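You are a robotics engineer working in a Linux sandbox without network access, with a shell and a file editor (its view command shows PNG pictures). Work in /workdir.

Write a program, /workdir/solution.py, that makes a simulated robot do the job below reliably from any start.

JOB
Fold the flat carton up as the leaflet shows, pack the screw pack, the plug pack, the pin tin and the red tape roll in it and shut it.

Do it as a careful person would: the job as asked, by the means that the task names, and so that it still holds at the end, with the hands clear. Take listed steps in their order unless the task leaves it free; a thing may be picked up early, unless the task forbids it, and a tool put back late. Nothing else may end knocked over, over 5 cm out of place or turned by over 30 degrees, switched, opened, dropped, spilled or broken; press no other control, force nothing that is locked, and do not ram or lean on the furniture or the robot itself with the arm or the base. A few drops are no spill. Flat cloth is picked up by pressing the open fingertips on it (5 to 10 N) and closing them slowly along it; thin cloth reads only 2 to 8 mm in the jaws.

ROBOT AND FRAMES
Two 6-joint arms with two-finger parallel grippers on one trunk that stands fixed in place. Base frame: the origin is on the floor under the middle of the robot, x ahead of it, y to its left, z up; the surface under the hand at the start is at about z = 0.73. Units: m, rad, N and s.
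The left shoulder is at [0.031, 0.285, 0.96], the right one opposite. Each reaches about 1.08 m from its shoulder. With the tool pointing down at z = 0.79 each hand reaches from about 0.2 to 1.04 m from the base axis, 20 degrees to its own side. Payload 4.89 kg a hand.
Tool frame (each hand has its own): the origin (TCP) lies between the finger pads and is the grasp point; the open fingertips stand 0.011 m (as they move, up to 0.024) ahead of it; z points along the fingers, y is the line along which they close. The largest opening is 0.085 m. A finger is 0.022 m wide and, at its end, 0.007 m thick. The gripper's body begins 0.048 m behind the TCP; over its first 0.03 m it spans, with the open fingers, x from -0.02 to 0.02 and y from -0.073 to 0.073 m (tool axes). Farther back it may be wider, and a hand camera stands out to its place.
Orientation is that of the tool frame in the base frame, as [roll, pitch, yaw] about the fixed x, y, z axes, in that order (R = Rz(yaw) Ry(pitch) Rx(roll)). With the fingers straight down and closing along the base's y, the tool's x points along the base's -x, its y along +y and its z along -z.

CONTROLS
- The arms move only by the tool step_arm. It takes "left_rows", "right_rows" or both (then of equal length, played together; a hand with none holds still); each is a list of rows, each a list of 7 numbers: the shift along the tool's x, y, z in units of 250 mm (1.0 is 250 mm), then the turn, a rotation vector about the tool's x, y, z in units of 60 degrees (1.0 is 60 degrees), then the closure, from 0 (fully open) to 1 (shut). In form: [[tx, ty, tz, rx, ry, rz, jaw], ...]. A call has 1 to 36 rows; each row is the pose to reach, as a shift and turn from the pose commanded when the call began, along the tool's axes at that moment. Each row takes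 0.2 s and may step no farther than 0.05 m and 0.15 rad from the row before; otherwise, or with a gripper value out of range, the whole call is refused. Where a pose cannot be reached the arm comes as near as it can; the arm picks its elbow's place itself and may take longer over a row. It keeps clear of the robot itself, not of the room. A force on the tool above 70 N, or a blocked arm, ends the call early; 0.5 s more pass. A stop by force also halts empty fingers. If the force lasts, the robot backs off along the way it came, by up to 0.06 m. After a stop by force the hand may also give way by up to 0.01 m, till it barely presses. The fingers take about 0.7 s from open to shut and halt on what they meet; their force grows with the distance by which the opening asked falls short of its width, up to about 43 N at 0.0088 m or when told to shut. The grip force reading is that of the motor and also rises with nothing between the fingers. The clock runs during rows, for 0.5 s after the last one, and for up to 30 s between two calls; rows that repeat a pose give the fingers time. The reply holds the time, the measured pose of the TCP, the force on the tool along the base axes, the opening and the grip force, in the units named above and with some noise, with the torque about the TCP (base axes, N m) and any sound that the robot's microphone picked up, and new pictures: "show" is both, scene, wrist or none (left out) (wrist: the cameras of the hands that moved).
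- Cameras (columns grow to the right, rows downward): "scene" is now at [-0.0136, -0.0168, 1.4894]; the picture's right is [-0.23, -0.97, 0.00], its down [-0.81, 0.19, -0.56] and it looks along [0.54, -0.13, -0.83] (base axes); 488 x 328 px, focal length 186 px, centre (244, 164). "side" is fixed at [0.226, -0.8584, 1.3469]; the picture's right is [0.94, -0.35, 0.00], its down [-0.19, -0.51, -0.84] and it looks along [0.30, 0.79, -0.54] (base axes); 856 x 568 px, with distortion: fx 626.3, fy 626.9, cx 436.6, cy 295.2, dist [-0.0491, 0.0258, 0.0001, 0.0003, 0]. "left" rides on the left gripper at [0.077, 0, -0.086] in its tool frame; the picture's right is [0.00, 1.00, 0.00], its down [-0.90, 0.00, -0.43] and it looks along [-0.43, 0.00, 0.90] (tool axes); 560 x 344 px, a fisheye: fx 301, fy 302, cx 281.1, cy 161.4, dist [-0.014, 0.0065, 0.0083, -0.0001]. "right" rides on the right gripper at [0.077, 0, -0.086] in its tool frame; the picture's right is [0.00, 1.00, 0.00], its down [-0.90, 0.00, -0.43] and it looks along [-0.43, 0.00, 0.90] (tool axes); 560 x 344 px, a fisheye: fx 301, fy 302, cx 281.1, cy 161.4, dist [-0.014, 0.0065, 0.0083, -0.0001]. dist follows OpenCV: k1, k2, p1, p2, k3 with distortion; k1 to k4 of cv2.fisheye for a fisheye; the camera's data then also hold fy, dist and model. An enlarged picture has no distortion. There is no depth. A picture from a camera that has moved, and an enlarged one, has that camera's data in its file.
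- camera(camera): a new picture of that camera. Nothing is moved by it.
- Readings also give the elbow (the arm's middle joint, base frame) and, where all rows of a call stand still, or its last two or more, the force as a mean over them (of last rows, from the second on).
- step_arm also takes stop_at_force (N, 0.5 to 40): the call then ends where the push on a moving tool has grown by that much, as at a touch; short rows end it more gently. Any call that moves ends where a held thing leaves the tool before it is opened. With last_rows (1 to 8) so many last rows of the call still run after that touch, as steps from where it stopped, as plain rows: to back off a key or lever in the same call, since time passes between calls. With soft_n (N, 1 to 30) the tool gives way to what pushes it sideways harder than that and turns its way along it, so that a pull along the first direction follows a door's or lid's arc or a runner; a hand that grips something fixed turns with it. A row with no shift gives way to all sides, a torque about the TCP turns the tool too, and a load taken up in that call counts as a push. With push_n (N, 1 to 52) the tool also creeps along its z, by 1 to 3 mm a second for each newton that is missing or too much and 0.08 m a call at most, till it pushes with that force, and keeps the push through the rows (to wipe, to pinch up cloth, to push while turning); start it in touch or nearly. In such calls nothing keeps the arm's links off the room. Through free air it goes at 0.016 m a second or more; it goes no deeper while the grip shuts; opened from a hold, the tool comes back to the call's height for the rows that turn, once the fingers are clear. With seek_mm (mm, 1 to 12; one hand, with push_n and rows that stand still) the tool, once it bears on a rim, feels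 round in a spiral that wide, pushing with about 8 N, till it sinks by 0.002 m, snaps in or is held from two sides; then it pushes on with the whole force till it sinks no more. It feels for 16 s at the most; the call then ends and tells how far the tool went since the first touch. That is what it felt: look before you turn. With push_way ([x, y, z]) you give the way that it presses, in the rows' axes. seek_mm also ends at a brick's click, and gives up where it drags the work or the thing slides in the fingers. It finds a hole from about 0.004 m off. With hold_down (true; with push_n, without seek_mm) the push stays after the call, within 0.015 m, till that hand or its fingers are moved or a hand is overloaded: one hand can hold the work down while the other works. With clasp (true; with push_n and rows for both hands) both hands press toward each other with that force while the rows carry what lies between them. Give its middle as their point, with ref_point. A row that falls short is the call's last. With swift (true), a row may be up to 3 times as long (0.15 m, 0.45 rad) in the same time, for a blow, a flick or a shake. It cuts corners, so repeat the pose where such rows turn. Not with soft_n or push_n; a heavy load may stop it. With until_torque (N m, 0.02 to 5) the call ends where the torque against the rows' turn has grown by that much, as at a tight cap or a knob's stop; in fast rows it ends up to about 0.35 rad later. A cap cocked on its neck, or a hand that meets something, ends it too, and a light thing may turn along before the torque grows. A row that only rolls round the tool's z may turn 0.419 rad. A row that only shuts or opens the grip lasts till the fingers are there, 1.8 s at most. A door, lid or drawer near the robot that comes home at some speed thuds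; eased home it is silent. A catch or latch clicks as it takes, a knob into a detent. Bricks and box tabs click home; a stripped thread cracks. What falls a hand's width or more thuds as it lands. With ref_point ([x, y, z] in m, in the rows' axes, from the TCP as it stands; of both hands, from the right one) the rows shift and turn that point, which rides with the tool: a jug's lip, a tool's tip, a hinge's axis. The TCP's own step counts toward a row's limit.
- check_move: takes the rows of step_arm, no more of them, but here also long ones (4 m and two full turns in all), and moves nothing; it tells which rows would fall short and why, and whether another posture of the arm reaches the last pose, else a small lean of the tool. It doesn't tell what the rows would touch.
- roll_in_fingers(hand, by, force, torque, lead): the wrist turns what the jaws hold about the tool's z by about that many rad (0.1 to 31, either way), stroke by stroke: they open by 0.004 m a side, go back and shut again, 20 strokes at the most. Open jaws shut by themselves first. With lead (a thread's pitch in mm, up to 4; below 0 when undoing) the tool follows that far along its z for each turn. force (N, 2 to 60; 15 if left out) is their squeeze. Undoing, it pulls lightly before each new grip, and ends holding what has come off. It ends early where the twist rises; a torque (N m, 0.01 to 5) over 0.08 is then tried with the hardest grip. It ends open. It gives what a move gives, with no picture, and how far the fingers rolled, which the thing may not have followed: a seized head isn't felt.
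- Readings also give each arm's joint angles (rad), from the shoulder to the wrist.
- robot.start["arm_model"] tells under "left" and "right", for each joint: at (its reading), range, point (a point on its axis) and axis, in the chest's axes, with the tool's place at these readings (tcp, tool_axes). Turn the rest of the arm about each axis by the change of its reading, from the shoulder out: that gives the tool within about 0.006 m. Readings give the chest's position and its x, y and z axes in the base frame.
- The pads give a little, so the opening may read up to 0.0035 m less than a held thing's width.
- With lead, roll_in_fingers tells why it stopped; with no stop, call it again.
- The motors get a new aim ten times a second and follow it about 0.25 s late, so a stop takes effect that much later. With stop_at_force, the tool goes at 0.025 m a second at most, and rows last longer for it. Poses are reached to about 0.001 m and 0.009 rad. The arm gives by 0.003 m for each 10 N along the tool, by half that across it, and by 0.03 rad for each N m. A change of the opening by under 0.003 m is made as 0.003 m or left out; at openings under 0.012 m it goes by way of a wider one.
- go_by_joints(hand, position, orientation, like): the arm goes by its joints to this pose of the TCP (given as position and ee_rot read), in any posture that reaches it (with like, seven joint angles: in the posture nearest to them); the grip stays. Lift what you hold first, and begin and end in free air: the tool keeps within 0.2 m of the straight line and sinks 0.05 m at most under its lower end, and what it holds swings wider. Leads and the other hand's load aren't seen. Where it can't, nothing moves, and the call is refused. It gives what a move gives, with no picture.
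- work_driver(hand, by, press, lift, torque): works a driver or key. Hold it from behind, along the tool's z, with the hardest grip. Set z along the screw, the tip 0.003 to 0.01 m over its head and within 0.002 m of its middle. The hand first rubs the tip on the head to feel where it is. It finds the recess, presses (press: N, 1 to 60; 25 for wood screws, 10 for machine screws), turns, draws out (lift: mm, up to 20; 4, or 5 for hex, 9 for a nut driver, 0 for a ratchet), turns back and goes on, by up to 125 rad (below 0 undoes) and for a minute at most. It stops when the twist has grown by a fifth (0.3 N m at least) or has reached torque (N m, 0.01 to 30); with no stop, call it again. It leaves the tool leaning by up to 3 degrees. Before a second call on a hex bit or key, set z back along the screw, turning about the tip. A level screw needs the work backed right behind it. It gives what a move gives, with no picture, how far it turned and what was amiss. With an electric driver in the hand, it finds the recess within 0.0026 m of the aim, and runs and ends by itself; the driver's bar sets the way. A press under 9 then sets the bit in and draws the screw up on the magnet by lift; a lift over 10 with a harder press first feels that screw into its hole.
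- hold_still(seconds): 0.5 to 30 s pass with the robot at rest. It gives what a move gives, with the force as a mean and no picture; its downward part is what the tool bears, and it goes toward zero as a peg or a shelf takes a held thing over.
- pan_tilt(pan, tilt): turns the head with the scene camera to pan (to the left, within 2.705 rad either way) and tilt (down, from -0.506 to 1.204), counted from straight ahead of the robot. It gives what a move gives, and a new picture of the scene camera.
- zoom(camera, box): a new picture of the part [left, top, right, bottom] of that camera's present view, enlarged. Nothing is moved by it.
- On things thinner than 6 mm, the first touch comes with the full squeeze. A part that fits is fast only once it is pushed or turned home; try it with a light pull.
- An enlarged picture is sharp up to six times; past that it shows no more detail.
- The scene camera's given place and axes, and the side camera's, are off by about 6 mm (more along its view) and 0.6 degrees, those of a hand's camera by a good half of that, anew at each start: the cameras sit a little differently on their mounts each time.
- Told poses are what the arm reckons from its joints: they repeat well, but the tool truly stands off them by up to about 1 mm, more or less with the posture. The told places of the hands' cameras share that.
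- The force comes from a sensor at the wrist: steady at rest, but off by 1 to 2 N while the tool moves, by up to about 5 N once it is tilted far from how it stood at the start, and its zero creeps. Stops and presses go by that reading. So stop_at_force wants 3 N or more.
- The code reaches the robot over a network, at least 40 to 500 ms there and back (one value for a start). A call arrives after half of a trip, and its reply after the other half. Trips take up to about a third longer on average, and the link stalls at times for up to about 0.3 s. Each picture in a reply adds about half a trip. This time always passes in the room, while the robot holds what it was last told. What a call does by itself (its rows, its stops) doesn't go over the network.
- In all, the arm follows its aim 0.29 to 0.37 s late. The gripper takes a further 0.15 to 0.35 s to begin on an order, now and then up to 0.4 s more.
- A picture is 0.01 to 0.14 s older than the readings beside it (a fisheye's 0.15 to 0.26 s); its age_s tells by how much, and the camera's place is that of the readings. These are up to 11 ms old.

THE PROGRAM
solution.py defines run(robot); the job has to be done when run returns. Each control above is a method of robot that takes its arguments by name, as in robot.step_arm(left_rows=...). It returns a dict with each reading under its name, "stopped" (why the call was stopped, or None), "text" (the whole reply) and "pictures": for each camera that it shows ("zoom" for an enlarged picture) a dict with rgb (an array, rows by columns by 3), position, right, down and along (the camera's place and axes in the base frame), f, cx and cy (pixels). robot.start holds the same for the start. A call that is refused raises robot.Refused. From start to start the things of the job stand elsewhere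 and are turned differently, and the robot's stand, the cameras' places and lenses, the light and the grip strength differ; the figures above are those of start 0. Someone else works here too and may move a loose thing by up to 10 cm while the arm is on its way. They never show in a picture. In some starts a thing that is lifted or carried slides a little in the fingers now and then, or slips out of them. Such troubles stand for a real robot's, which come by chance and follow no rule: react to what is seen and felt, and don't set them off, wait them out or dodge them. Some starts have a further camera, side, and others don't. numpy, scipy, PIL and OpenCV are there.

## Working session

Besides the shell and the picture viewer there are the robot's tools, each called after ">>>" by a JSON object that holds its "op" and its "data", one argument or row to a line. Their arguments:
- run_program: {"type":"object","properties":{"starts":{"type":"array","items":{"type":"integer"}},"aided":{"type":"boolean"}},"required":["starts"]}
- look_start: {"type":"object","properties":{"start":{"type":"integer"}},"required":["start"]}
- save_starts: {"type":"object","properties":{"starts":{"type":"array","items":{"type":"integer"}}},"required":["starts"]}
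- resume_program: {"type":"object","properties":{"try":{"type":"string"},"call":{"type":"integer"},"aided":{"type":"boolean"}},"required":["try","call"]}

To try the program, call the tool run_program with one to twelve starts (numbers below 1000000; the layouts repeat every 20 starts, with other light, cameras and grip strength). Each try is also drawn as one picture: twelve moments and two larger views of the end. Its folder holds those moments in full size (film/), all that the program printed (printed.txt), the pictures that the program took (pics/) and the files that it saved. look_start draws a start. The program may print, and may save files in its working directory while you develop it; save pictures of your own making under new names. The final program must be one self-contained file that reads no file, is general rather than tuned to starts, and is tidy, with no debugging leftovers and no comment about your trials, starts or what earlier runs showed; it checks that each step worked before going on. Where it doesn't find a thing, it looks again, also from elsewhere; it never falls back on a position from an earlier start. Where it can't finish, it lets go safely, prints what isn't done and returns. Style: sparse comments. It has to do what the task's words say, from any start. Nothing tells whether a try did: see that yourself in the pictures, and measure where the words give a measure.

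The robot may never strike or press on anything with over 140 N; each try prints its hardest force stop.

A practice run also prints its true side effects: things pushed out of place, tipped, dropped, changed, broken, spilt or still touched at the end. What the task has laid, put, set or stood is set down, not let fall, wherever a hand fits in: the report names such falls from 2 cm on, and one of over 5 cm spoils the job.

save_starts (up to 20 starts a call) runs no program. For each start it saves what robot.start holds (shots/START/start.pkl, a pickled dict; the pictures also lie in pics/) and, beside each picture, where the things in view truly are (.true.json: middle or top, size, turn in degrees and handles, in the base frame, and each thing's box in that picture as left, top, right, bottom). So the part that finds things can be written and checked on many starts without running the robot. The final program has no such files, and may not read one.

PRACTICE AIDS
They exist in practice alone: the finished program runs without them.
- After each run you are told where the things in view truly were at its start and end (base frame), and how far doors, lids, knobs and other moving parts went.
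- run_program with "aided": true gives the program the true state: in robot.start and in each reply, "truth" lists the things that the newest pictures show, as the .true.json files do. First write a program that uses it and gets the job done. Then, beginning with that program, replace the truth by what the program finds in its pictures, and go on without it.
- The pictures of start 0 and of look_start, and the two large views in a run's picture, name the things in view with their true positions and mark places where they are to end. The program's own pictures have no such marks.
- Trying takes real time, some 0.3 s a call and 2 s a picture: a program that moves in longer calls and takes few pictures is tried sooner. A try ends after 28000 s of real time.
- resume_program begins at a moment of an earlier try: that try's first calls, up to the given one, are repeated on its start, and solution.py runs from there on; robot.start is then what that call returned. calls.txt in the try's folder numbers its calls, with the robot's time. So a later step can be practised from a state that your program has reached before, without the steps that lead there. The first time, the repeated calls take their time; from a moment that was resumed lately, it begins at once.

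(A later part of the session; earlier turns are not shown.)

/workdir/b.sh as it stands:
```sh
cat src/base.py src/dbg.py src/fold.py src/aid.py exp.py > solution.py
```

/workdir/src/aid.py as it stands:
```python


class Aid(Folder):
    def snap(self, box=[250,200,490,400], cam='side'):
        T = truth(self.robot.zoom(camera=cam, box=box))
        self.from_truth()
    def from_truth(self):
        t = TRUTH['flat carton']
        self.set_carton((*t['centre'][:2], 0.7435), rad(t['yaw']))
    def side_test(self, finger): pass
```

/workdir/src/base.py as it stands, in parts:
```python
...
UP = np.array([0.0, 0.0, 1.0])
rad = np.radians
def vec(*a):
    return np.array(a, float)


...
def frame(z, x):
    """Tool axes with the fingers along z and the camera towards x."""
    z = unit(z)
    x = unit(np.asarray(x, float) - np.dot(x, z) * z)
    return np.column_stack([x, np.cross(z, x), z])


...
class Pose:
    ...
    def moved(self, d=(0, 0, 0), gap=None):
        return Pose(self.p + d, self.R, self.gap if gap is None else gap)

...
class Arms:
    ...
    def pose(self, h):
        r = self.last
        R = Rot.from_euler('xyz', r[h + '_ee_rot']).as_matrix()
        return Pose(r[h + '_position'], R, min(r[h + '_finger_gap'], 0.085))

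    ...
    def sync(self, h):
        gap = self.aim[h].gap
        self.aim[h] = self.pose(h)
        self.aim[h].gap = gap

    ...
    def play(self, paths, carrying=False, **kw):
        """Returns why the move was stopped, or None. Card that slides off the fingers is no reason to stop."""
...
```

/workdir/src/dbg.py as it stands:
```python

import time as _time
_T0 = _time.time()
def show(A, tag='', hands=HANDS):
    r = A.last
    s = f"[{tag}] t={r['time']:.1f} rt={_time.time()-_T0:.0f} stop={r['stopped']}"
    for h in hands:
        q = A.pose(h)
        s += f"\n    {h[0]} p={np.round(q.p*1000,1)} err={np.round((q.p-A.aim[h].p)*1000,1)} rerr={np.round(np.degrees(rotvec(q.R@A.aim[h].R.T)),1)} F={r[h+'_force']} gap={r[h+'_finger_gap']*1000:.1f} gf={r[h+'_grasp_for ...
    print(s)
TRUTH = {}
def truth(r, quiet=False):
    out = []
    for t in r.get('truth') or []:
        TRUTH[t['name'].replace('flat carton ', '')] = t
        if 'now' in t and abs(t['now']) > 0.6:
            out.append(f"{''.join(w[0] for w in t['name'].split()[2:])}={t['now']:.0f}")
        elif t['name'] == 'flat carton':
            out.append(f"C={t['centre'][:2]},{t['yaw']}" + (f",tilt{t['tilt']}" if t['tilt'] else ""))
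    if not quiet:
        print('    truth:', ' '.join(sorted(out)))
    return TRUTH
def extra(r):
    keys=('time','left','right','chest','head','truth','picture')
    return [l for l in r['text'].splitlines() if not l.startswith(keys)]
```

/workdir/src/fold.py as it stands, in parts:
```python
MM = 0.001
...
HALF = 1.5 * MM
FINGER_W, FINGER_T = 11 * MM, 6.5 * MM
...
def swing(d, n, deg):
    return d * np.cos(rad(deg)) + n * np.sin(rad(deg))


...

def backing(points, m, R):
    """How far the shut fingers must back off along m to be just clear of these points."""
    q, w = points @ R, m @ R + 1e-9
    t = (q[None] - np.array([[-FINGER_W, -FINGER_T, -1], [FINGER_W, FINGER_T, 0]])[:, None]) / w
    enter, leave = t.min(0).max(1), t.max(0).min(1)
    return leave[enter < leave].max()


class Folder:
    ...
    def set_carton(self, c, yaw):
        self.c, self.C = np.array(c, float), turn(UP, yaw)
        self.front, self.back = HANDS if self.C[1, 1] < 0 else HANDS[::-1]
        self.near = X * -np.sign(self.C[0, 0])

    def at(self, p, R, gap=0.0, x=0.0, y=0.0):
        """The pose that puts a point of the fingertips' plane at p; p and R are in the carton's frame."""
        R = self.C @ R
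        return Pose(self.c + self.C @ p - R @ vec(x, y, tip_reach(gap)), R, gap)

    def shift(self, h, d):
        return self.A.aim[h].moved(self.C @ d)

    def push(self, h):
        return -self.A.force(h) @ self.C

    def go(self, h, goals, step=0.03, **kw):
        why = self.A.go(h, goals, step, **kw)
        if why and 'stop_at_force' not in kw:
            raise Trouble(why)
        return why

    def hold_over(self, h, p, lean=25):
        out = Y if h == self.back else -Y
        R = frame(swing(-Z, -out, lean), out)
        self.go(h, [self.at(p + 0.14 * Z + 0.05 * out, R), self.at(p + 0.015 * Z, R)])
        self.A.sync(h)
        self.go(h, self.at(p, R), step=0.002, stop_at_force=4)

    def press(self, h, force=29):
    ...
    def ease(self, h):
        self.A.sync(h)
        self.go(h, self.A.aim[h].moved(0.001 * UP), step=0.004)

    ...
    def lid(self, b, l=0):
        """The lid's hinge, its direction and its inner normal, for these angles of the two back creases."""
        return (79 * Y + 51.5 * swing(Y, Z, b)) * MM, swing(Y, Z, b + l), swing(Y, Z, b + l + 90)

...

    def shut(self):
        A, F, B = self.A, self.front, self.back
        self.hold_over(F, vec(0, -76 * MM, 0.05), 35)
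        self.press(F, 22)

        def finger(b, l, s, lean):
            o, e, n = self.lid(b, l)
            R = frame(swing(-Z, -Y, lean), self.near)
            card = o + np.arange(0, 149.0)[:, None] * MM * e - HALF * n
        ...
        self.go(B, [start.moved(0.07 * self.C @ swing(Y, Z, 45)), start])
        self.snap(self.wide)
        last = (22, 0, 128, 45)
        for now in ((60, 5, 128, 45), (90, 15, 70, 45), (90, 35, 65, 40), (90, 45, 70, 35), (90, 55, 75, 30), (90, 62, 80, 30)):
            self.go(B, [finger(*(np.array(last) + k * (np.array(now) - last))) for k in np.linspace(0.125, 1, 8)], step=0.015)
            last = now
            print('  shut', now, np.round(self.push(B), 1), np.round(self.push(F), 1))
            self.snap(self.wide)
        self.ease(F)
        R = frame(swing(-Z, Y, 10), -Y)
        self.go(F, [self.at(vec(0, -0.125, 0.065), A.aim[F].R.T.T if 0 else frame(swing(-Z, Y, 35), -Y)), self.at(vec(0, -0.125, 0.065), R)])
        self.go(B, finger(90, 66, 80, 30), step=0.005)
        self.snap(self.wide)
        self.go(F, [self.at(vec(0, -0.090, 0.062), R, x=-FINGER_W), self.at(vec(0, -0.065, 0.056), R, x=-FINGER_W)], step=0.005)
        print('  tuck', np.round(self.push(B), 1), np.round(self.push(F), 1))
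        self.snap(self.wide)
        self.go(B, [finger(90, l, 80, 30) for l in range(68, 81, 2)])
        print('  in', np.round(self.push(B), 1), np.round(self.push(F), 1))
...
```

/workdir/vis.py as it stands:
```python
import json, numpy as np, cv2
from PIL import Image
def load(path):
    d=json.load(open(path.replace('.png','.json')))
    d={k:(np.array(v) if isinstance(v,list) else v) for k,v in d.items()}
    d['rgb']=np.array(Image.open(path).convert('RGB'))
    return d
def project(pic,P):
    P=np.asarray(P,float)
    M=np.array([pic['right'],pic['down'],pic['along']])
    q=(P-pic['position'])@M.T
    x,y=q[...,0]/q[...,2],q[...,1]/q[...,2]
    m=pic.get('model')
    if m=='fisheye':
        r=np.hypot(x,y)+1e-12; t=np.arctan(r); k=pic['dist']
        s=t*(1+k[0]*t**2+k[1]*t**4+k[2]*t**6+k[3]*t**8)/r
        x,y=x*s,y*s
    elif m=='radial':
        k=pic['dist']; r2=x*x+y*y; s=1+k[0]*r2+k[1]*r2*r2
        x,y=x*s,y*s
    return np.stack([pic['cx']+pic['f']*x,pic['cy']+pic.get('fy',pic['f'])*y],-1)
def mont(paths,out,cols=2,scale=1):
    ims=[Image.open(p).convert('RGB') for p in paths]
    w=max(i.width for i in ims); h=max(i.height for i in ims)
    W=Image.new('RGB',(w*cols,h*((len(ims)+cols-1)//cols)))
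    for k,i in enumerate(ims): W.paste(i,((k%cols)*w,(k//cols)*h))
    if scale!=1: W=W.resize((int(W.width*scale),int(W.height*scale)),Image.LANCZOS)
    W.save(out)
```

>>> {"op": "resume_program", "data": {
  "try": "035_start0",
  "call": 198,
  "aided": true
}}

```text
start 0: the program ran to its end; ended at 446 s after 44 calls; force stops 0; side effects: flat box lid is still touched; picture: runs/036_start0/film.png
truly, at the start (base frame, m): flat carton middle [0.435, -0.019, 0.743], turned 179.0 degrees; screw pack middle [0.62, 0.257, 0.749], turned -106.0 degrees; flat carton inside top [0.435, -0.021, 0.745], turned 179.0 degrees; plug pack middle [0.53, 0.293, 0.752], turned -166.0 degrees; pin tin middle [0.56, -0.468, 0.751], turned -23.0 degrees; red tape roll middle [0.435, -0.402, 0.751], turned -80.0 degrees; flat carton inner wall middle [0.438, 0.142, 0.743], turned to 0.0 degrees (shut 90.0, open 0.0); flat carton left front ear middle [0.549, 0.084, 0.743], turned to -0.0 degrees (shut 90.0, open 0.0); flat carton wall top middle [0.438, 0.114, 0.743], turned to 0.0 degrees (shut 90.0, open 0.0); flat carton left lid wing middle [0.532, -0.227, 0.743], turned to 0.0 degrees (shut 90.0, open 0.0); flat carton front wall middle [0.437, 0.085, 0.743], turned to -0.0 degrees (shut 90.0, open 0.0); flat carton left side middle [0.547, -0.021, 0.743], turned to 0.0 degrees (shut 90.0, open 0.0); flat carton lid flap middle [0.429, -0.317, 0.743], turned to 0.0 degrees (shut 90.0, open 0.0); flat carton leaflet middle [0.75, -0.027, 0.863], turned -88.0 degrees; flat carton right front ear middle [0.326, 0.088, 0.743], turned to -0.0 degrees (shut 90.0, open 0.0); flat carton left back ear middle [0.544, -0.125, 0.743], turned to 0.0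 degrees (shut 90.0, open 0.0)
truly, at the end (base frame, m): flat carton middle [0.44, -0.03, 0.743], turned 179.0 degrees; screw pack middle [0.624, 0.257, 0.748], turned -101.0 degrees; flat carton inside top [0.44, -0.032, 0.745], turned 179.0 degrees; plug pack middle [0.53, 0.293, 0.752], turned -166.0 degrees; pin tin middle [0.56, -0.468, 0.751], turned -23.0 degrees; red tape roll middle [0.435, -0.402, 0.751], turned -80.0 degrees; flat carton lid flap middle [0.44, 0.004, 0.898], turned to 44.8 degrees (shut 90.0, open 0.0); flat carton wall top middle [0.441, 0.046, 0.794], turned to 90.0 degrees (shut 90.0, open 0.0); flat carton lid middle [0.439, -0.068, 0.845], turned to 57.9 degrees (shut 90.0, open 0.0); flat carton front wall middle [0.441, 0.049, 0.769], turned to 89.4 degrees (shut 90.0, open 0.0); flat carton inner wall middle [0.441, 0.042, 0.769], turned to 89.2 degrees (shut 90.0, open 0.0); flat carton right front ear middle [0.384, 0.047, 0.768], turned to 89.6 degrees (shut 90.0, open 0.0); flat carton right lid wing middle [0.358, -0.051, 0.834], turned to 91.9 degrees (shut 90.0, open 0.0); flat carton left lid wing middle [0.521, -0.054, 0.834], turned to 90.3 degrees (shut 90.0, open 0.0); flat carton right side middle [0.353, -0.028, 0.769], turned to 90.3 degrees (shut 90.0, open 0.0); flat carton back wall middle [0.438, -0.115, 0.768], turned to 76.8 degrees (shut 90.0, open 0.0)
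truly, parts that move: flat carton inner wall turns from 90 (shut) to 0 (open) degrees: 0 at the start, 0 to 89.2 on the way, 89.2 at the end; flat carton left front ear turns from 90 (shut) to 0 (open) degrees: -0 at the start, -0 to 90 on the way, 90 at the end; flat carton wall top turns from 90 (shut) to 0 (open) degrees: 0 at the start, 0 to 93.9 on the way, 90 at the end; flat carton left lid wing turns from 90 (shut) to 0 (open) degrees: 0 at the start, 0 to 153.3 on the way, 90.3 at the end; flat carton front wall turns from 90 (shut) to 0 (open) degrees: -0 at the start, -0 to 90.5 on the way, 89.4 at the end; flat carton left side turns from 90 (shut) to 0 (open) degrees: 0 at the start, 0 to 90.3 on the way, 90.2 at the end; flat carton lid flap turns from 90 (shut) to 0 (open) degrees: 0 at the start, -4.6 to 112.7 on the way, 44.8 at the end; flat carton right front ear turns from 90 (shut) to 0 (open) degrees: -0 at the start, -0 to 90.9 on the way, 89.6 at the end
    truth: C=[0.438, -0.017],179.0 fw=90 iw=89 l=8 lf=-2 llw=90 ls=90 rfe=90 rlw=92 rs=90 wt=92
  flap [-0.11394669  0.79813292  1.2       ]
    truth: C=[0.438, -0.02],179.0 fw=90 iw=89 l=8 lf=113 llw=90 ls=90 rfe=90 rlw=92 rs=90 wt=92
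    truth: C=[0.438, -0.019],179.0 fw=90 iw=89 l=12 lf=52 llw=90 ls=90 rfe=90 rlw=92 rs=90 wt=92
    truth: C=[0.438, -0.019],179.0 fw=90 iw=89 l=12 lf=52 lfe=90 ls=90 rfe=90 rs=90 wt=92
    truth: C=[0.438, -0.019],179.0 fw=89 iw=89 l=12 lf=52 lfe=90 llw=90 ls=90 rfe=90 rs=90 wt=90
  press [ -0.    0.4 -22.6] [  0.  -76.9  52. ]
    truth: C=[0.438, -0.019],179.0 fw=90 iw=89 l=10 lf=52 lfe=90 llw=90 ls=90 rfe=90 rlw=92 wt=90
  shut (60, 5, 128, 45) [ 0.9 -1.2  1. ] [  0.5   0.8 -21.1]
    truth: C=[0.438, -0.019],179.0 fw=90 iw=89 l=17 lf=52 llw=90 ls=90 rfe=90 rlw=92 rs=90 wt=90
  shut (90, 15, 70, 45) [ 1.3 -1.7  0.1] [  0.8   0.8 -20.4]
    truth: C=[0.438, -0.019],179.0 bw=83 fw=90 iw=89 l=26 lf=52 llw=90 rbe=93 rfe=90 rlw=92 wt=90
  shut (90, 35, 65, 40) [ 1.6 -2.1 -0.1] [  1.    1.1 -20. ]
    truth: C=[0.438, -0.019],179.0 bw=90 fw=90 iw=89 l=32 lbe=90 lf=52 llw=90 rfe=90 rlw=92 wt=90
  shut (90, 45, 70, 35) [ 0.7 -2.5 -0.2] [  1.3   1.2 -19.6]
    truth: C=[0.438, -0.02],179.0 bw=91 fw=90 iw=89 l=42 lf=52 llw=90 rbe=93 rfe=90 rlw=92 wt=90
  shut (90, 55, 75, 30) [ 0.2 -1.6 -0.1] [  0.8   1.2 -20.5]
    truth: C=[0.438, -0.02],179.0 bw=90 fw=90 iw=89 l=52 lbe=90 lf=52 llw=90 rfe=90 rlw=92 wt=90
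  shut (90, 62, 80, 30) [ 0.  -2.1 -1. ] [  1.1   0.8 -20.1]
    truth: C=[0.438, -0.02],179.0 bw=90 fw=90 iw=89 l=59 lf=52 llw=90 rbe=93 rfe=90 rlw=92 wt=90
    truth: C=[0.438, -0.018],179.0 bw=90 fw=89 iw=89 l=63 lf=52 llw=90 rbe=93 rfe=90 rlw=92 wt=90
  tuck [  0.3 -10.7  -6.9] [-1.1 16.8 -5.3]
    truth: C=[0.438, -0.028],179.0 bw=91 fw=90 iw=89 l=63 lf=73 llw=90 rbe=93 rfe=91 rlw=92 wt=90
  in [ -4.4 -11.6 -19.2] [ 0.3  5.3 -4.3]
    truth: C=[0.439, -0.032],179.0 bw=91 fw=90 iw=89 l=73 lf=86 llw=90 rfe=90 rlw=92 rs=90 wt=90
  down [-0.6 -0.3 -8. ] [ 0.6 -0.5  0.3] []
    truth: C=[0.44, -0.03],179.0 bw=90 fw=89 iw=89 l=86 lf=30 llw=90 ls=90 rlw=92 rs=90 wt=90
    truth: C=[0.44, -0.03],179.0 bw=77 fw=89 iw=89 l=58 lf=45 llw=90 rfe=90 rlw=92 rs=90 wt=90
[] t=445.5 rt=234 stop=None
    l p=[438.2 109.4 843.8] err=[-2.1 -1.6 -7.8] rerr=[0.4 0.4 0. ] F=[0.1, -0.4, -0.4] gap=0.0 gf=31.5
    r p=[437.2 -30.2 918.1] err=[-0.6 -0.1  0.2] rerr=[ 0.2 -0.1 -0.2] F=[0.7, -0.4, -0.7] gap=0.0 gf=34.4
```

```bash
cd /workdir; tail -16 runs/036_start0/calls.txt | tr '\n' ';'; python - <<'E'
s=open('/workdir/src/fold.py').read()
i=s.index("        self.ease(F)\n        R = frame(swing(-Z, Y, 10)")
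s=s[:i]+'''
    def lid_finger(self, b, l, s, lean):
        o, e, n = self.lid(b, l)
        R = frame(swing(-Z, -Y, lean), self.near)
        card = o + np.arange(0, 149.0)[:, None] * MM * e - HALF * n
        tip = o + s * MM * e
        return self.at(tip + backing(card - tip, -n, R) * -n, R)

    def tuck(self):
        A, F, B = self.A, self.front, self.back
        R = frame(-Z, -Y)

        def finger(l, f):
            o, e, n = self.lid(90, l)
            a, m = swing(e, n, f), swing(e, n, f - 90)
            return self.at(o + 147.5 * MM * e + 31 * MM * a + HALF * m, R, x=-FINGER_W)
        self.ease(F)
        self.go(F, [self.shift(F, -0.04 * Y + 0.02 * Z), self.at(vec(0, -0.135, 0.13), R), finger(62, 30)])
        self.go(B, self.lid_finger(90, 65, 80, 30), step=0.005)
        self.snap(self.wide)
        for a, b in ((35, 70), (75, 105)):
            self.go(F, [finger(62, f) for f in range(a, b + 1, 5)])
            print('  tuck', np.round(self.push(B), 1), np.round(self.push(F), 1))
            self.snap(self.wide)
        ls = np.arange(64, 77, 2)
        A.play({B: [self.lid_finger(90, l + 3, 80, 30) for l in ls], F: [finger(l, 105 - (l - 62) * 0.2) for l in ls]})
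        print('  in', np.round(self.push(B), 1), np.round(self.push(F), 1))
        self.snap(self.wide)
        self.go(B, [self.lid_finger(90, l, 80, 30) for l in (81, 83)])
        self.go(F, self.shift(F, -0.05 * Y + 0.03 * Z))
        self.snap(self.wide)
        self.go(B, [self.lid_finger(90, l, 80, 30) for l in range(84, 95, 2)])
        print('  down', np.round(self.push(B), 1), np.round(self.push(F), 1), extra(A.last))
        self.snap(self.wide)
        self.go(B, self.shift(B, 0.1 * Z))
        self.snap(self.wide)
        A.last = self.robot.hold_still(seconds=20)
        self.snap(self.wide)
'''
open('/workdir/src/fold.py','w').write(s)
E
cat > exp.py <<'E'
def run(robot):
    J = Aid(robot); A=J.A
    J.set_carton((0.438,-0.019,0.7435),rad(179)); ft=J.from_truth; J.from_truth=lambda:None
    F,B=J.front,J.back
    A.aim[B].gap=0; A.aim[F].gap=0.0
    J.snap(J.wide)
    J.tuck()
    show(A)
E
sh b.sh; python -c "import solution"
```

```text
227 427.6 s zoom;228 430.1 s step_arm;229 430.3 s zoom;230 431.4 s step_arm;231 433.4 s step_arm;232 434.6 s step_arm;233 434.8 s zoom;234 437.8 s step_arm;235 438.0 s zoom;236 440.3 s step_arm;237 440.4 s zoom;238 441.7 s step_arm;239 443.7 s step_arm;240 443.8 s zoom;241 445.5 s step_arm;242 445.7 s zoom;
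```

>>> {"op": "resume_program", "data": {
  "try": "036_start0",
  "call": 229,
  "aided": true
}}

```text
start 0: the program ran to its end; ended at 471 s after 20 calls; force stops 0; side effects: flat box lid is still touched; picture: runs/037_start0/film.png
truly, at the start (base frame, m): flat carton middle [0.435, -0.019, 0.743], turned 179.0 degrees; screw pack middle [0.62, 0.257, 0.749], turned -106.0 degrees; flat carton inside top [0.435, -0.021, 0.745], turned 179.0 degrees; plug pack middle [0.53, 0.293, 0.752], turned -166.0 degrees; pin tin middle [0.56, -0.468, 0.751], turned -23.0 degrees; red tape roll middle [0.435, -0.402, 0.751], turned -80.0 degrees; flat carton inner wall middle [0.438, 0.142, 0.743], turned to 0.0 degrees (shut 90.0, open 0.0); flat carton left front ear middle [0.549, 0.084, 0.743], turned to -0.0 degrees (shut 90.0, open 0.0); flat carton wall top middle [0.438, 0.114, 0.743], turned to 0.0 degrees (shut 90.0, open 0.0); flat carton left lid wing middle [0.532, -0.227, 0.743], turned to 0.0 degrees (shut 90.0, open 0.0); flat carton front wall middle [0.437, 0.085, 0.743], turned to -0.0 degrees (shut 90.0, open 0.0); flat carton left side middle [0.547, -0.021, 0.743], turned to 0.0 degrees (shut 90.0, open 0.0); flat carton lid flap middle [0.429, -0.317, 0.743], turned to 0.0 degrees (shut 90.0, open 0.0); flat carton leaflet middle [0.75, -0.027, 0.863], turned -88.0 degrees; flat carton right front ear middle [0.326, 0.088, 0.743], turned to -0.0 degrees (shut 90.0, open 0.0); flat carton left back ear middle [0.544, -0.125, 0.743], turned to 0.0 degrees (shut 90.0, open 0.0)
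truly, at the end (base frame, m): flat carton middle [0.438, -0.036, 0.743], turned 179.0 degrees; screw pack middle [0.625, 0.257, 0.748], turned -101.0 degrees; flat carton inside top [0.438, -0.038, 0.745], turned 179.0 degrees; plug pack middle [0.53, 0.293, 0.752], turned -166.0 degrees; pin tin middle [0.56, -0.468, 0.751], turned -23.0 degrees; red tape roll middle [0.435, -0.402, 0.751], turned -80.0 degrees; flat carton lid flap middle [0.439, 0.003, 0.899], turned to 27.2 degrees (shut 90.0, open 0.0); flat carton lid middle [0.437, -0.071, 0.843], turned to 58.6 degrees (shut 90.0, open 0.0); flat carton wall top middle [0.439, 0.04, 0.794], turned to 88.3 degrees (shut 90.0, open 0.0); flat carton front wall middle [0.439, 0.043, 0.769], turned to 89.4 degrees (shut 90.0, open 0.0); flat carton inner wall middle [0.439, 0.036, 0.769], turned to 90.9 degrees (shut 90.0, open 0.0); flat carton right lid wing middle [0.356, -0.054, 0.831], turned to 91.6 degrees (shut 90.0, open 0.0); flat carton left lid wing middle [0.52, -0.057, 0.831], turned to 90.2 degrees (shut 90.0, open 0.0); flat carton right side middle [0.352, -0.035, 0.769], turned to 90.3 degrees (shut 90.0, open 0.0); flat carton left side middle [0.524, -0.038, 0.769], turned to 90.2 degrees (shut 90.0, open 0.0); flat carton back wall middle [0.437, -0.12, 0.768], turned to 78.5 degrees (shut 90.0, open 0.0)
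truly, parts that move: flat carton inner wall turns from 90 (shut) to 0 (open) degrees: 0 at the start, 0 to 90.9 on the way, 90.9 at the end; flat carton left front ear turns from 90 (shut) to 0 (open) degrees: -0 at the start, -0 to -0 on the way, -0 at the end; flat carton wall top turns from 90 (shut) to 0 (open) degrees: 0 at the start, 0 to 92 on the way, 88.3 at the end; flat carton left lid wing turns from 90 (shut) to 0 (open) degrees: 0 at the start, 0 to 90.3 on the way, 90.2 at the end; flat carton front wall turns from 90 (shut) to 0 (open) degrees: -0 at the start, -0 to 90.5 on the way, 89.4 at the end; flat carton left side turns from 90 (shut) to 0 (open) degrees: 0 at the start, 0 to 90.2 on the way, 90.2 at the end; flat carton lid flap turns from 90 (shut) to 0 (open) degrees: 0 at the start, -2.7 to 112.7 on the way, 27.2 at the end; flat carton right front ear turns from 90 (shut) to 0 (open) degrees: -0 at the start, -0 to 90 on the way, 89.6 at the end
    truth: C=[0.438, -0.02],179.0 bw=90 fw=90 iw=89 l=59 lf=52 llw=90 rbe=93 rfe=90 rlw=92 wt=90
    truth: C=[0.438, -0.018],179.0 bw=90 fw=89 iw=89 l=63 lbe=90 lf=54 llw=90 rbe=93 rlw=92 wt=90
  tuck [ 0.8 -0.3 -0.1] [ 0.3  0.7 -0.4]
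    truth: C=[0.438, -0.022],179.0 bw=90 fw=89 iw=89 l=65 lf=67 llw=90 rbe=93 rfe=90 rlw=92 wt=90
  tuck [ 0.9 -2.2 -1.8] [0.2 2.6 0.1]
    truth: C=[0.438, -0.028],179.0 bw=86 fw=89 iw=89 l=70 lf=88 llw=90 rbe=93 rfe=90 rlw=92 wt=90
  in [ 1.1 -0.1  0.4] [ 0.3  1.8 -4.2]
    truth: C=[0.438, -0.036],179.0 bw=88 fw=90 iw=90 l=82 lf=68 llw=90 ls=90 rfe=90 rlw=92 wt=89
    truth: C=[0.438, -0.036],179.0 bw=90 fw=89 iw=91 l=83 lf=57 llw=90 ls=90 rlw=92 rs=90 wt=88
  down [ -1.5  -1.9 -10.7] [-0.   0.1  0.3] []
    truth: C=[0.438, -0.036],179.0 bw=90 fw=89 iw=91 l=89 lf=5 llw=90 ls=90 rlw=92 rs=90 wt=88
    truth: C=[0.438, -0.036],179.0 fw=89 iw=91 l=58 lf=27 llw=90 ls=90 rfe=90 rlw=92 rs=90 wt=88
    truth: C=[0.438, -0.036],179.0 fw=89 iw=91 l=59 lf=27 llw=90 ls=90 rfe=90 rlw=92 rs=90 wt=88
[] t=470.8 rt=140 stop=None
    l p=[438.7 106.6 847. ] err=[-1.5 -2.  -7.1] rerr=[ 0.5  0.3 -0.1] F=[-0.5, 0.2, -0.6] gap=0.0 gf=30.8
    r p=[437.8 -29.8 914.3] err=[-0.   0.2 -1.1] rerr=[-0.2  0.1 -0.2] F=[0.5, 0.1, -0.5] gap=0.0 gf=33.0
```

```bash
cd /workdir; grep -n "" runs/036_start0/calls.txt | sed -n 205,222p | cut -d: -f2 | tr '\n' ';'; python - <<'E'
s=open('/workdir/src/fold.py').read()
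s=s.replace('''def backing(points, m, R):''','''def backing(points, m, R, thick=FINGER_T):''')
s=s.replace("np.array([[-FINGER_W, -FINGER_T, -1], [FINGER_W, FINGER_T, 0]])","np.array([[-FINGER_W, -thick, -1], [FINGER_W, thick, 0]])")
s=s.replace('''        self.A.sync(h)
        self.go(h, self.A.aim[h].moved(0.001 * UP), step=0.004)
''','''        if -self.push(h)[2] < 8:
            self.A.sync(h)
        self.go(h, self.A.aim[h].moved(self.A.pose(h).p - self.A.aim[h].p + 0.001 * UP), step=0.004)
''')
i=s.index("    def shut(self):")
s=s[:i]+'''    def lid_finger(self, b, l, s, lean):
        """The open hand with its upper finger on the lid; without s, the lower one stands behind the back wall."""
        o, e, n = self.lid(b, l)
        R, gap = frame(swing(-Z, -Y, lean), self.near), 0.07
        card = o + np.arange(0, 149.0)[:, None] * MM * e - HALF * n
        tip, m = (o + s * MM * e, -n) if s else ((81 * MM - (gap + FINGER_T / 2) * np.cos(rad(lean))) * Y, Z)
        tip = tip + backing(card - tip, m, R, FINGER_T / 2) * m
        return self.at(tip, R, gap, y=np.sign(R[2, 1]) * (gap + FINGER_T) / 2)

    def shut(self):
        A, F, B = self.A, self.front, self.back
        self.hold_over(F, vec(0, -76 * MM, 0.05), 35)
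        self.press(F, 22)
        start = self.lid_finger(22, 0, 128, 45)
        self.go(B, [start.moved(0.07 * self.C @ swing(Y, Z, 45)), start])
        last = (22, 0, 128, 45)
        for now in ((60, 5, 128, 45), (90, 15, 70, 45), (90, 35, 65, 40), (90, 55, 68, 32)):
            self.go(B, [self.lid_finger(*(np.array(last) + k * (np.array(now) - last))) for k in np.linspace(0.125, 1, 8)], step=0.015)
            last = now
        self.go(B, [self.lid_finger(90, 63, 0, 30)], step=0.004)
        print('  shut', now, np.round(self.push(B), 1), np.round(self.push(F), 1))
        self.snap(self.wide)

    def tuck(self):
        A, F, B = self.A, self.front, self.back
        R = frame(-Z, -Y)

        def finger(l, f):
            o, e, n = self.lid(90, l)
            a, m = swing(e, n, f), swing(e, n, f - 90)
            return self.at(o + 147.5 * MM * e + 31 * MM * a + HALF * m, R, x=-FINGER_W)
        self.ease(F)
        self.go(F, [self.shift(F, -0.04 * Y + 0.02 * Z), self.at(vec(0, -0.135, 0.13), R), finger(62, 30)])
        A.sync(F)
        self.snap(self.wide)
        for a, b in ((35, 70), (75, 105)):
            self.go(F, [finger(62, f) for f in range(a, b + 1, 5)])
            print('  tuck', np.round(self.push(B), 1), np.round(self.push(F), 1))
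            self.snap(self.wide)
        ls = np.arange(64, 77, 2)
        A.play({B: [self.lid_finger(90, l + 1, 0, 30) for l in ls], F: [finger(l, 105 - (l - 62) * 0.2) for l in ls]})
        print('  in', np.round(self.push(B), 1), np.round(self.push(F), 1))
        self.snap(self.wide)
        self.go(B, [self.lid_finger(90, l, 0, 30) for l in (79, 81)])
        self.go(F, self.shift(F, -0.05 * Y + 0.03 * Z))
        self.snap(self.wide)
        self.go(B, [self.lid_finger(90, l, 0, 30) for l in range(82, 95, 2)])
        print('  down', np.round(self.push(B), 1), np.round(self.push(F), 1), extra(A.last))
        self.snap(self.wide)
        self.go(B, self.shift(B, 0.1 * swing(Z, Y, 20)))
        self.snap(self.wide)
        A.last = self.robot.hold_still(seconds=20)
        self.snap(self.wide)
'''
open('/workdir/src/fold.py','w').write(s)
E
cat > exp.py <<'E'
def run(robot):
    J = Aid(robot); A=J.A
    J.set_carton((0.438,-0.019,0.7435),rad(179)); ft=J.from_truth; J.from_truth=lambda:None
    F,B=J.front,J.back
    A.aim[B].gap=0.06; A.aim[F].gap=0.03
    J.snap(J.wide)
    J.shut()
    J.tuck()
    show(A)
E
sh b.sh; python -c "import solution"
```

```text
205 392.9 s step_arm;206 393.1 s zoom;207 395.9 s step_arm;208 396.1 s zoom;209 398.0 s step_arm;210 398.2 s zoom;211 400.7 s step_arm;212 400.9 s zoom;213 405.3 s step_arm;214 407.8 s step_arm;215 409.2 s step_arm;216 412.2 s step_arm;217 412.4 s zoom;218 416.4 s step_arm;219 416.6 s zoom;220 419.5 s step_arm;221 419.6 s zoom;222 422.1 s step_arm;
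```

>>> {"op": "resume_program", "data": {
  "try": "036_start0",
  "call": 212,
  "aided": true
}}

```text
start 0: the program ran to its end; ended at 466 s after 29 calls; force stops 0; side effects: none; picture: runs/038_start0/film.png
truly, at the start (base frame, m): flat carton middle [0.435, -0.019, 0.743], turned 179.0 degrees; screw pack middle [0.62, 0.257, 0.749], turned -106.0 degrees; flat carton inside top [0.435, -0.021, 0.745], turned 179.0 degrees; plug pack middle [0.53, 0.293, 0.752], turned -166.0 degrees; pin tin middle [0.56, -0.468, 0.751], turned -23.0 degrees; red tape roll middle [0.435, -0.402, 0.751], turned -80.0 degrees; flat carton inner wall middle [0.438, 0.142, 0.743], turned to 0.0 degrees (shut 90.0, open 0.0); flat carton left front ear middle [0.549, 0.084, 0.743], turned to -0.0 degrees (shut 90.0, open 0.0); flat carton wall top middle [0.438, 0.114, 0.743], turned to 0.0 degrees (shut 90.0, open 0.0); flat carton left lid wing middle [0.532, -0.227, 0.743], turned to 0.0 degrees (shut 90.0, open 0.0); flat carton front wall middle [0.437, 0.085, 0.743], turned to -0.0 degrees (shut 90.0, open 0.0); flat carton left side middle [0.547, -0.021, 0.743], turned to 0.0 degrees (shut 90.0, open 0.0); flat carton lid flap middle [0.429, -0.317, 0.743], turned to 0.0 degrees (shut 90.0, open 0.0); flat carton leaflet middle [0.75, -0.027, 0.863], turned -88.0 degrees; flat carton right front ear middle [0.326, 0.088, 0.743], turned to -0.0 degrees (shut 90.0, open 0.0); flat carton left back ear middle [0.544, -0.125, 0.743], turned to 0.0 degrees (shut 90.0, open 0.0)
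truly, at the end (base frame, m): flat carton middle [0.438, -0.02, 0.743], turned 179.0 degrees; screw pack middle [0.624, 0.257, 0.748], turned -101.0 degrees; flat carton inside top [0.438, -0.021, 0.745], turned 179.0 degrees; plug pack middle [0.53, 0.293, 0.752], turned -166.0 degrees; pin tin middle [0.56, -0.468, 0.751], turned -23.0 degrees; red tape roll middle [0.435, -0.401, 0.751], turned -80.0 degrees; flat carton wall top middle [0.439, 0.056, 0.794], turned to 90.3 degrees (shut 90.0, open 0.0); flat carton front wall middle [0.439, 0.06, 0.769], turned to 89.4 degrees (shut 90.0, open 0.0); flat carton inner wall middle [0.439, 0.052, 0.769], turned to 88.8 degrees (shut 90.0, open 0.0); flat carton lid flap middle [0.439, 0.048, 0.77], turned to 86.2 degrees (shut 90.0, open 0.0); flat carton back wall middle [0.436, -0.1, 0.769], turned to 87.5 degrees (shut 90.0, open 0.0); flat carton right front ear middle [0.382, 0.057, 0.768], turned to 89.6 degrees (shut 90.0, open 0.0); flat carton lid middle [0.437, -0.027, 0.792], turned to 93.5 degrees (shut 90.0, open 0.0); flat carton left back ear middle [0.495, -0.097, 0.768], turned to 89.5 degrees (shut 90.0, open 0.0); flat carton right back ear middle [0.378, -0.095, 0.768], turned to 89.5 degrees (shut 90.0, open 0.0); flat carton board middle [0.444, -0.091, 0.736], turned -91.0 degrees
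truly, parts that move: flat carton inner wall turns from 90 (shut) to 0 (open) degrees: 0 at the start, 0 to 88.8 on the way, 88.8 at the end; flat carton left front ear turns from 90 (shut) to 0 (open) degrees: -0 at the start, -0 to 90 on the way, 90 at the end; flat carton wall top turns from 90 (shut) to 0 (open) degrees: 0 at the start, 0 to 92 on the way, 90.3 at the end; flat carton left lid wing turns from 90 (shut) to 0 (open) degrees: 0 at the start, 0 to 90.3 on the way, 90.3 at the end; flat carton front wall turns from 90 (shut) to 0 (open) degrees: -0 at the start, -0 to 90.5 on the way, 89.4 at the end; flat carton left side turns from 90 (shut) to 0 (open) degrees: 0 at the start, 0 to 90.2 on the way, 90.2 at the end; flat carton lid flap turns from 90 (shut) to 0 (open) degrees: 0 at the start, -2.7 to 112.7 on the way, 86.2 at the end; flat carton right front ear turns from 90 (shut) to 0 (open) degrees: -0 at the start, -0 to 90 on the way, 89.6 at the end
    truth: C=[0.438, -0.019],179.0 fw=89 iw=89 l=12 lf=52 lfe=90 llw=90 ls=90 rfe=90 rs=90 wt=90
  press [ -0.3   0.3 -23.5] [  0.  -76.7  52.2]
  shut (90, 55, 68, 32) [ 0.2 -1.9 -0.5] [  0.7   1.3 -20.5]
    truth: C=[0.438, -0.019],179.0 bw=90 fw=90 iw=89 l=60 lbe=90 lf=45 rbe=93 rfe=90 wt=90
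    truth: C=[0.438, -0.018],179.0 bw=90 l=60 lbe=90 lf=45 llw=90 ls=90 rbe=93 rlw=92 wt=90
  tuck [ 0.7 -0.7 -0.2] [-0.6  1.2 -0.8]
    truth: C=[0.438, -0.019],179.0 bw=90 fw=89 l=61 lbe=90 lf=70 llw=90 rbe=93 rlw=92 wt=90
  tuck [ 0.7 -2.5 -1.2] [-0.7  2.  -0.7]
    truth: C=[0.438, -0.02],179.0 bw=89 fw=89 iw=89 l=62 lbe=90 lf=99 llw=90 rbe=93 wt=90
  in [ 0.2 -3.2 -2.4] [-0.4  2.3 -0.4]
    truth: C=[0.438, -0.021],179.0 bw=90 fw=89 iw=89 l=75 lbe=90 lf=98 rbe=93 rfe=90 wt=90
    truth: C=[0.438, -0.021],179.0 bw=90 fw=89 l=77 lbe=90 lf=97 llw=90 rbe=93 rlw=92 wt=90
  down [ 0.8  0.1 -1.5] [-0.3 -0.3  0.4] []
    truth: C=[0.438, -0.02],179.0 bw=88 iw=89 l=94 lbe=90 lf=86 llw=90 rbe=90 rlw=92 wt=90
    truth: C=[0.438, -0.02],179.0 bw=88 fw=89 iw=89 l=94 lbe=90 lf=86 rbe=90 rfe=90 wt=90
    truth: C=[0.438, -0.02],179.0 bw=88 fw=89 iw=89 l=94 lbe=90 lf=86 rbe=90 rfe=90 wt=90
[] t=465.5 rt=115 stop=None
    l p=[440.8 108.3 854.6] err=[ 0.6 -0.3  0.5] rerr=[-0.1 -0.2 -0.2] F=[-0.1, -0.2, -0.4] gap=0.0 gf=34.8
    r p=[ 435.7 -112.   882.7] err=[-0.7 -0.1  0.2] rerr=[-0.   0.  -0.1] F=[0.6, 0.2, -0.5] gap=70.0 gf=0.0
```

```bash
cd /workdir; cp src/fold.py src/fold_v1_works.py
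python -c "
import glob,vis
p=sorted(glob.glob('runs/038_start0/pics/*zoom.png'));print(len(p),p[-1])
vis.mont([p[i] for i in (-9,-7,-6,-5,-3,-1)],'pics/m.png',3,0.6)"
```

```text
11 runs/038_start0/pics/291_zoom.png
```

View /workdir/pics/m.png

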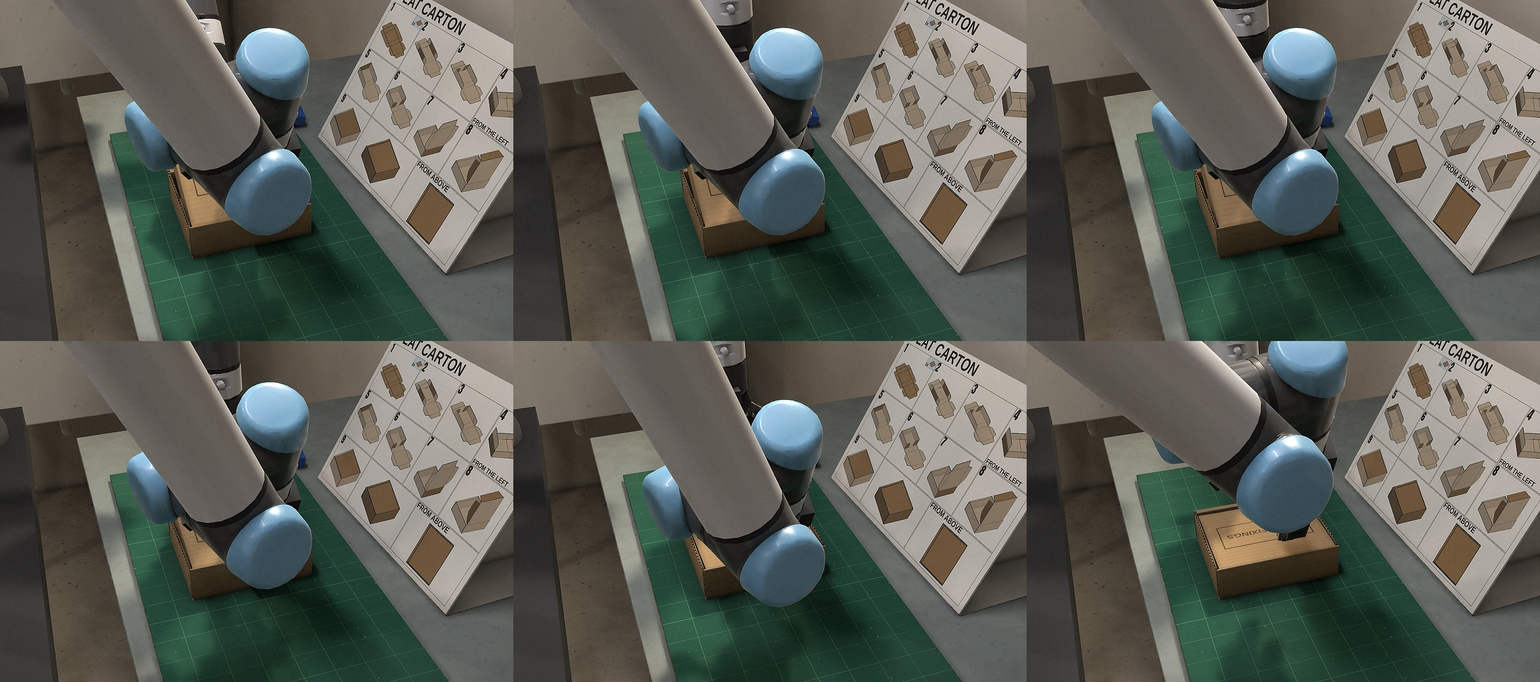

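```bash
cd /workdir; cat > lay.py <<'E'
import json,glob,numpy as np,cv2
def truths(s):
    T={}
    for f in glob.glob(f'shots/{s}/pics/*.true.json'):
        for t in json.load(open(f))['things']: T[t['name'].replace('flat carton ','')]=t
    return T
half=[(0,-183.5),(81.2,-183.5),(84,-136),(87.6,-129),(87.6,-79),(90,-75),(90,-135),(124,-135),(134.6,-114),(134.6,-75),(136.8,-76),(136.8,77),(134.6,114),(124,135),(90,135),(87.6,130),(82,137),(100,145),(124.2,182),(124.2,256),(82,271),(77.5,278),(66,320),(0,320)]
out=np.array(half+[(-u,v) for u,v in half[::-1]])/1000
if __name__=='__main__':
  W=np.full((5*260,4*400,3),255,np.uint8)
  for s in range(20):
    T=truths(s); ox,oy=(s%4)*400,(s//4)*260
    def px(P): P=np.array(P); return np.stack([ox+200-P[...,1]*330, oy+250-(P[...,0]-0.22)*330],-1).astype(np.int32)
    def R(y): y=np.radians(y); return np.array([[np.cos(y),-np.sin(y)],[np.sin(y),np.cos(y)]])
    def box(t,col,fill=False):
        c=np.array([(1,1),(1,-1),(-1,-1),(-1,1)])*np.array(t['size'][:2])/2@R(t['yaw']).T+t['centre'][:2]
        (cv2.fillPoly(W,[px(c)],col) if fill else cv2.polylines(W,[px(c)],True,col,1))
    if 'board' in T: box(T['board'],(0,140,0))
    if 'leaflet' in T: box(T['leaflet'],(100,100,100))
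    t=T['flat carton']; cv2.polylines(W,[px(out@R(t['yaw']).T+t['centre'][:2])],True,(0,90,160),1)
    for n,c in (('screw pack',(255,0,0)),('plug pack',(0,200,220)),('pin tin',(0,130,255)),('red tape roll',(0,0,255))):
        if n in T:
            box(T[n],c,True)
            if T[n]['tilt']>2: cv2.putText(W,str(T[n]['tilt']),tuple(px(T[n]['centre'][:2])+10),0,0.4,(0,0,0))
    cv2.putText(W,str(s)+(' nb' if 'board' not in T else ''),(ox+5,oy+20),0,0.6,(0,0,0))
  cv2.imwrite('pics/lay.png',W)
E
python lay.py
```

```text
(no output)
```

View /workdir/pics/lay.png

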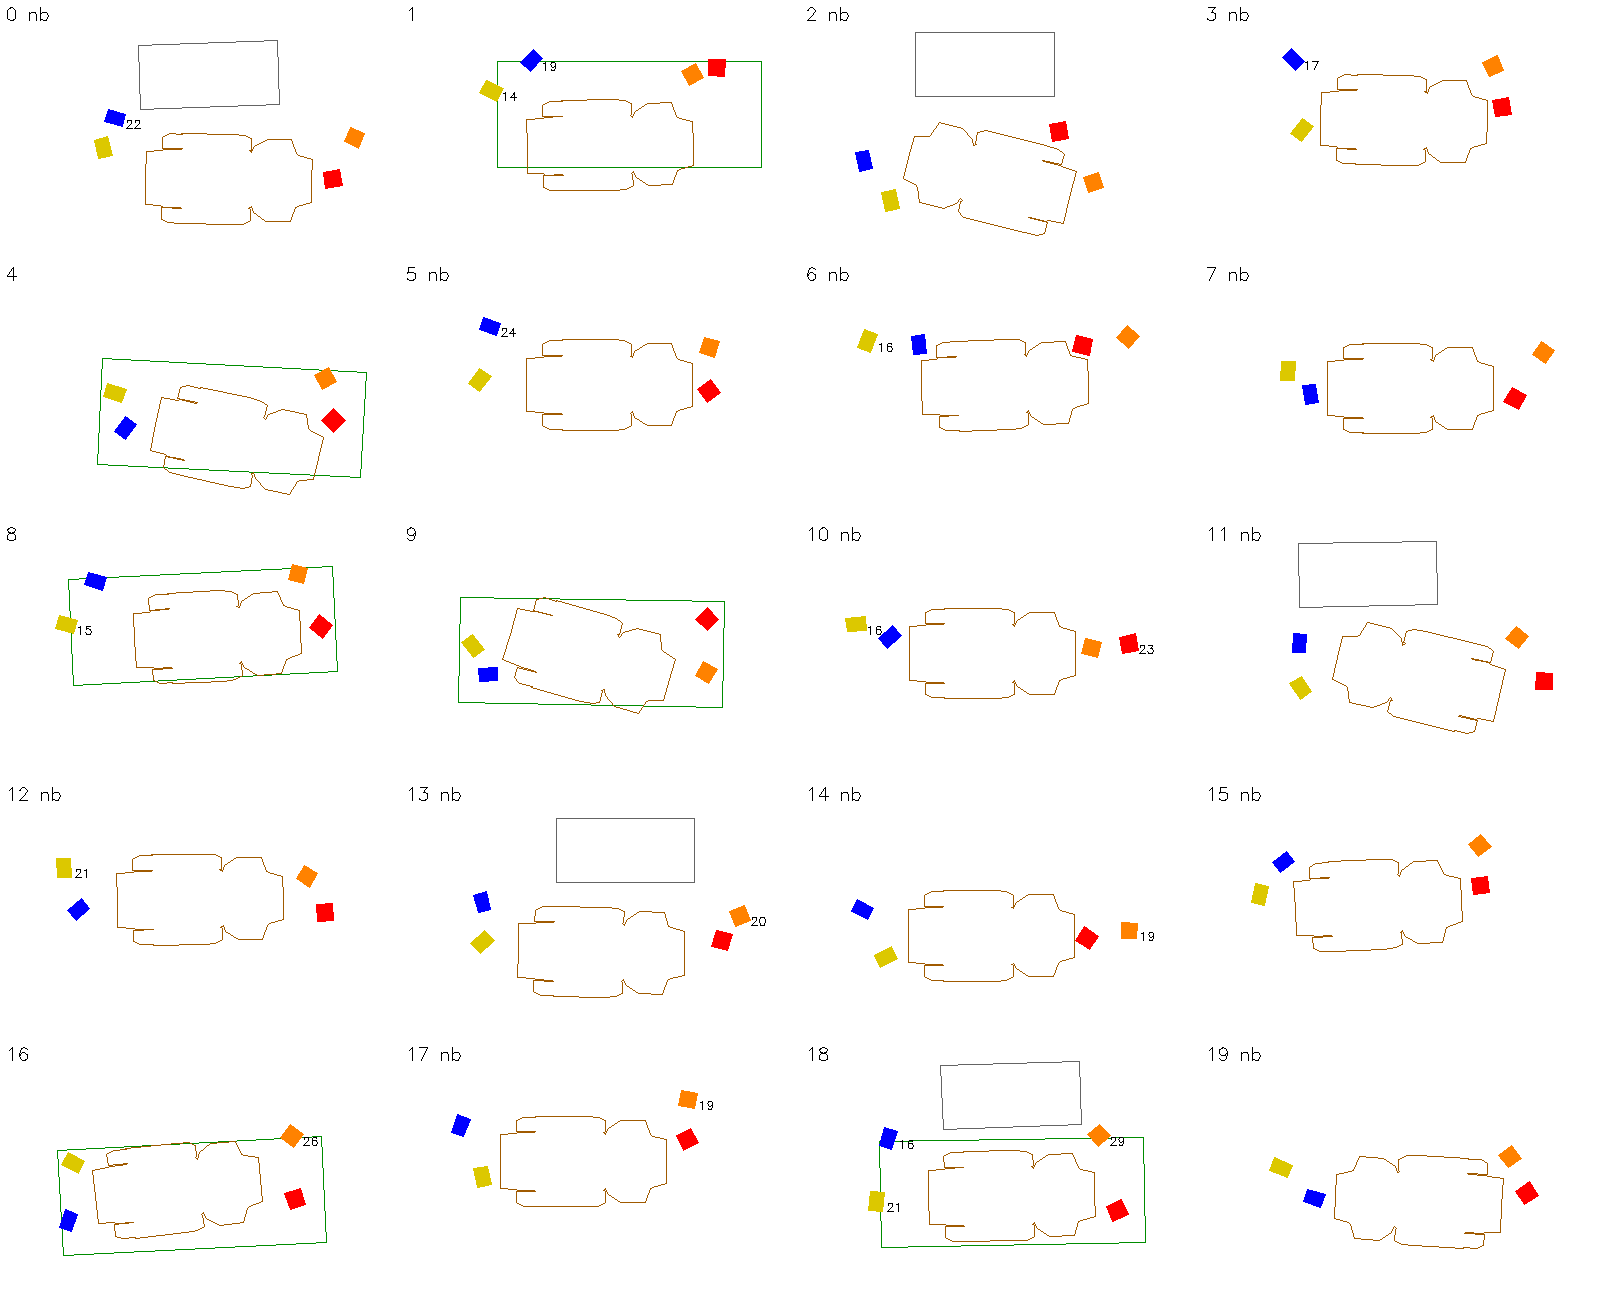

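```bash
cd /workdir; python -c "
import vis,lay
vis.mont([f'shots/{s}/pics/000_left.png' for s in range(20)],'pics/m.png',4,0.7)
for s in range(20):
    T=lay.truths(s); print(s,T['flat carton']['centre'],T['flat carton']['size'],T['flat carton']['yaw'],[ (T[n]['size']) for n in ('screw pack','plug pack','pin tin','red tape roll') if n in T] if s%5==0 else '')
"
```

```text
0 [0.435, -0.019, 0.743] [0.173, 0.158, 0.003] 179.0 [[0.056, 0.04, 0.02], [0.058, 0.042, 0.02], [0.048, 0.048, 0.019], [0.05, 0.05, 0.019]]
1 [0.537, 0.037, 0.743] [0.173, 0.158, 0.003] -179.0 
2 [0.423, -0.034, 0.743] [0.173, 0.158, 0.003] -14.0 
3 [0.614, 0.056, 0.743] [0.173, 0.158, 0.003] 179.0 
4 [0.442, -0.046, 0.743] [0.173, 0.158, 0.003] 168.0 
5 [0.599, 0.039, 0.743] [0.173, 0.158, 0.003] 180.0 [[0.056, 0.04, 0.02], [0.058, 0.042, 0.02], [0.048, 0.048, 0.019], [0.05, 0.05, 0.019]]
6 [0.598, 0.053, 0.743] [0.173, 0.158, 0.003] -178.0 
7 [0.588, 0.037, 0.743] [0.173, 0.158, 0.003] -180.0 
8 [0.622, 0.014, 0.743] [0.173, 0.158, 0.003] -177.0 
9 [0.581, 0.096, 0.743] [0.173, 0.158, 0.003] 164.0 
10 [0.573, 0.092, 0.743] [0.173, 0.158, 0.003] -180.0 [[0.056, 0.04, 0.02], [0.058, 0.042, 0.02], [0.048, 0.048, 0.019], [0.05, 0.05, 0.019]]
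11 [0.488, -0.123, 0.743] [0.173, 0.158, 0.003] -13.0 
12 [0.615, 0.068, 0.743] [0.173, 0.158, 0.003] -179.0 
13 [0.457, 0.064, 0.743] [0.173, 0.158, 0.003] 179.0 
14 [0.505, 0.095, 0.743] [0.173, 0.158, 0.003] 180.0 
15 [0.597, 0.134, 0.743] [0.173, 0.158, 0.003] -177.0 [[0.056, 0.04, 0.02], [0.058, 0.042, 0.02], [0.048, 0.048, 0.019], [0.05, 0.05, 0.019]]
16 [0.521, 0.135, 0.743] [0.173, 0.158, 0.003] -174.0 
17 [0.609, 0.119, 0.743] [0.173, 0.158, 0.003] -180.0 
18 [0.504, 0.033, 0.743] [0.173, 0.158, 0.003] -179.0 
19 [0.486, -0.125, 0.743] [0.173, 0.158, 0.003] -3.0 
```

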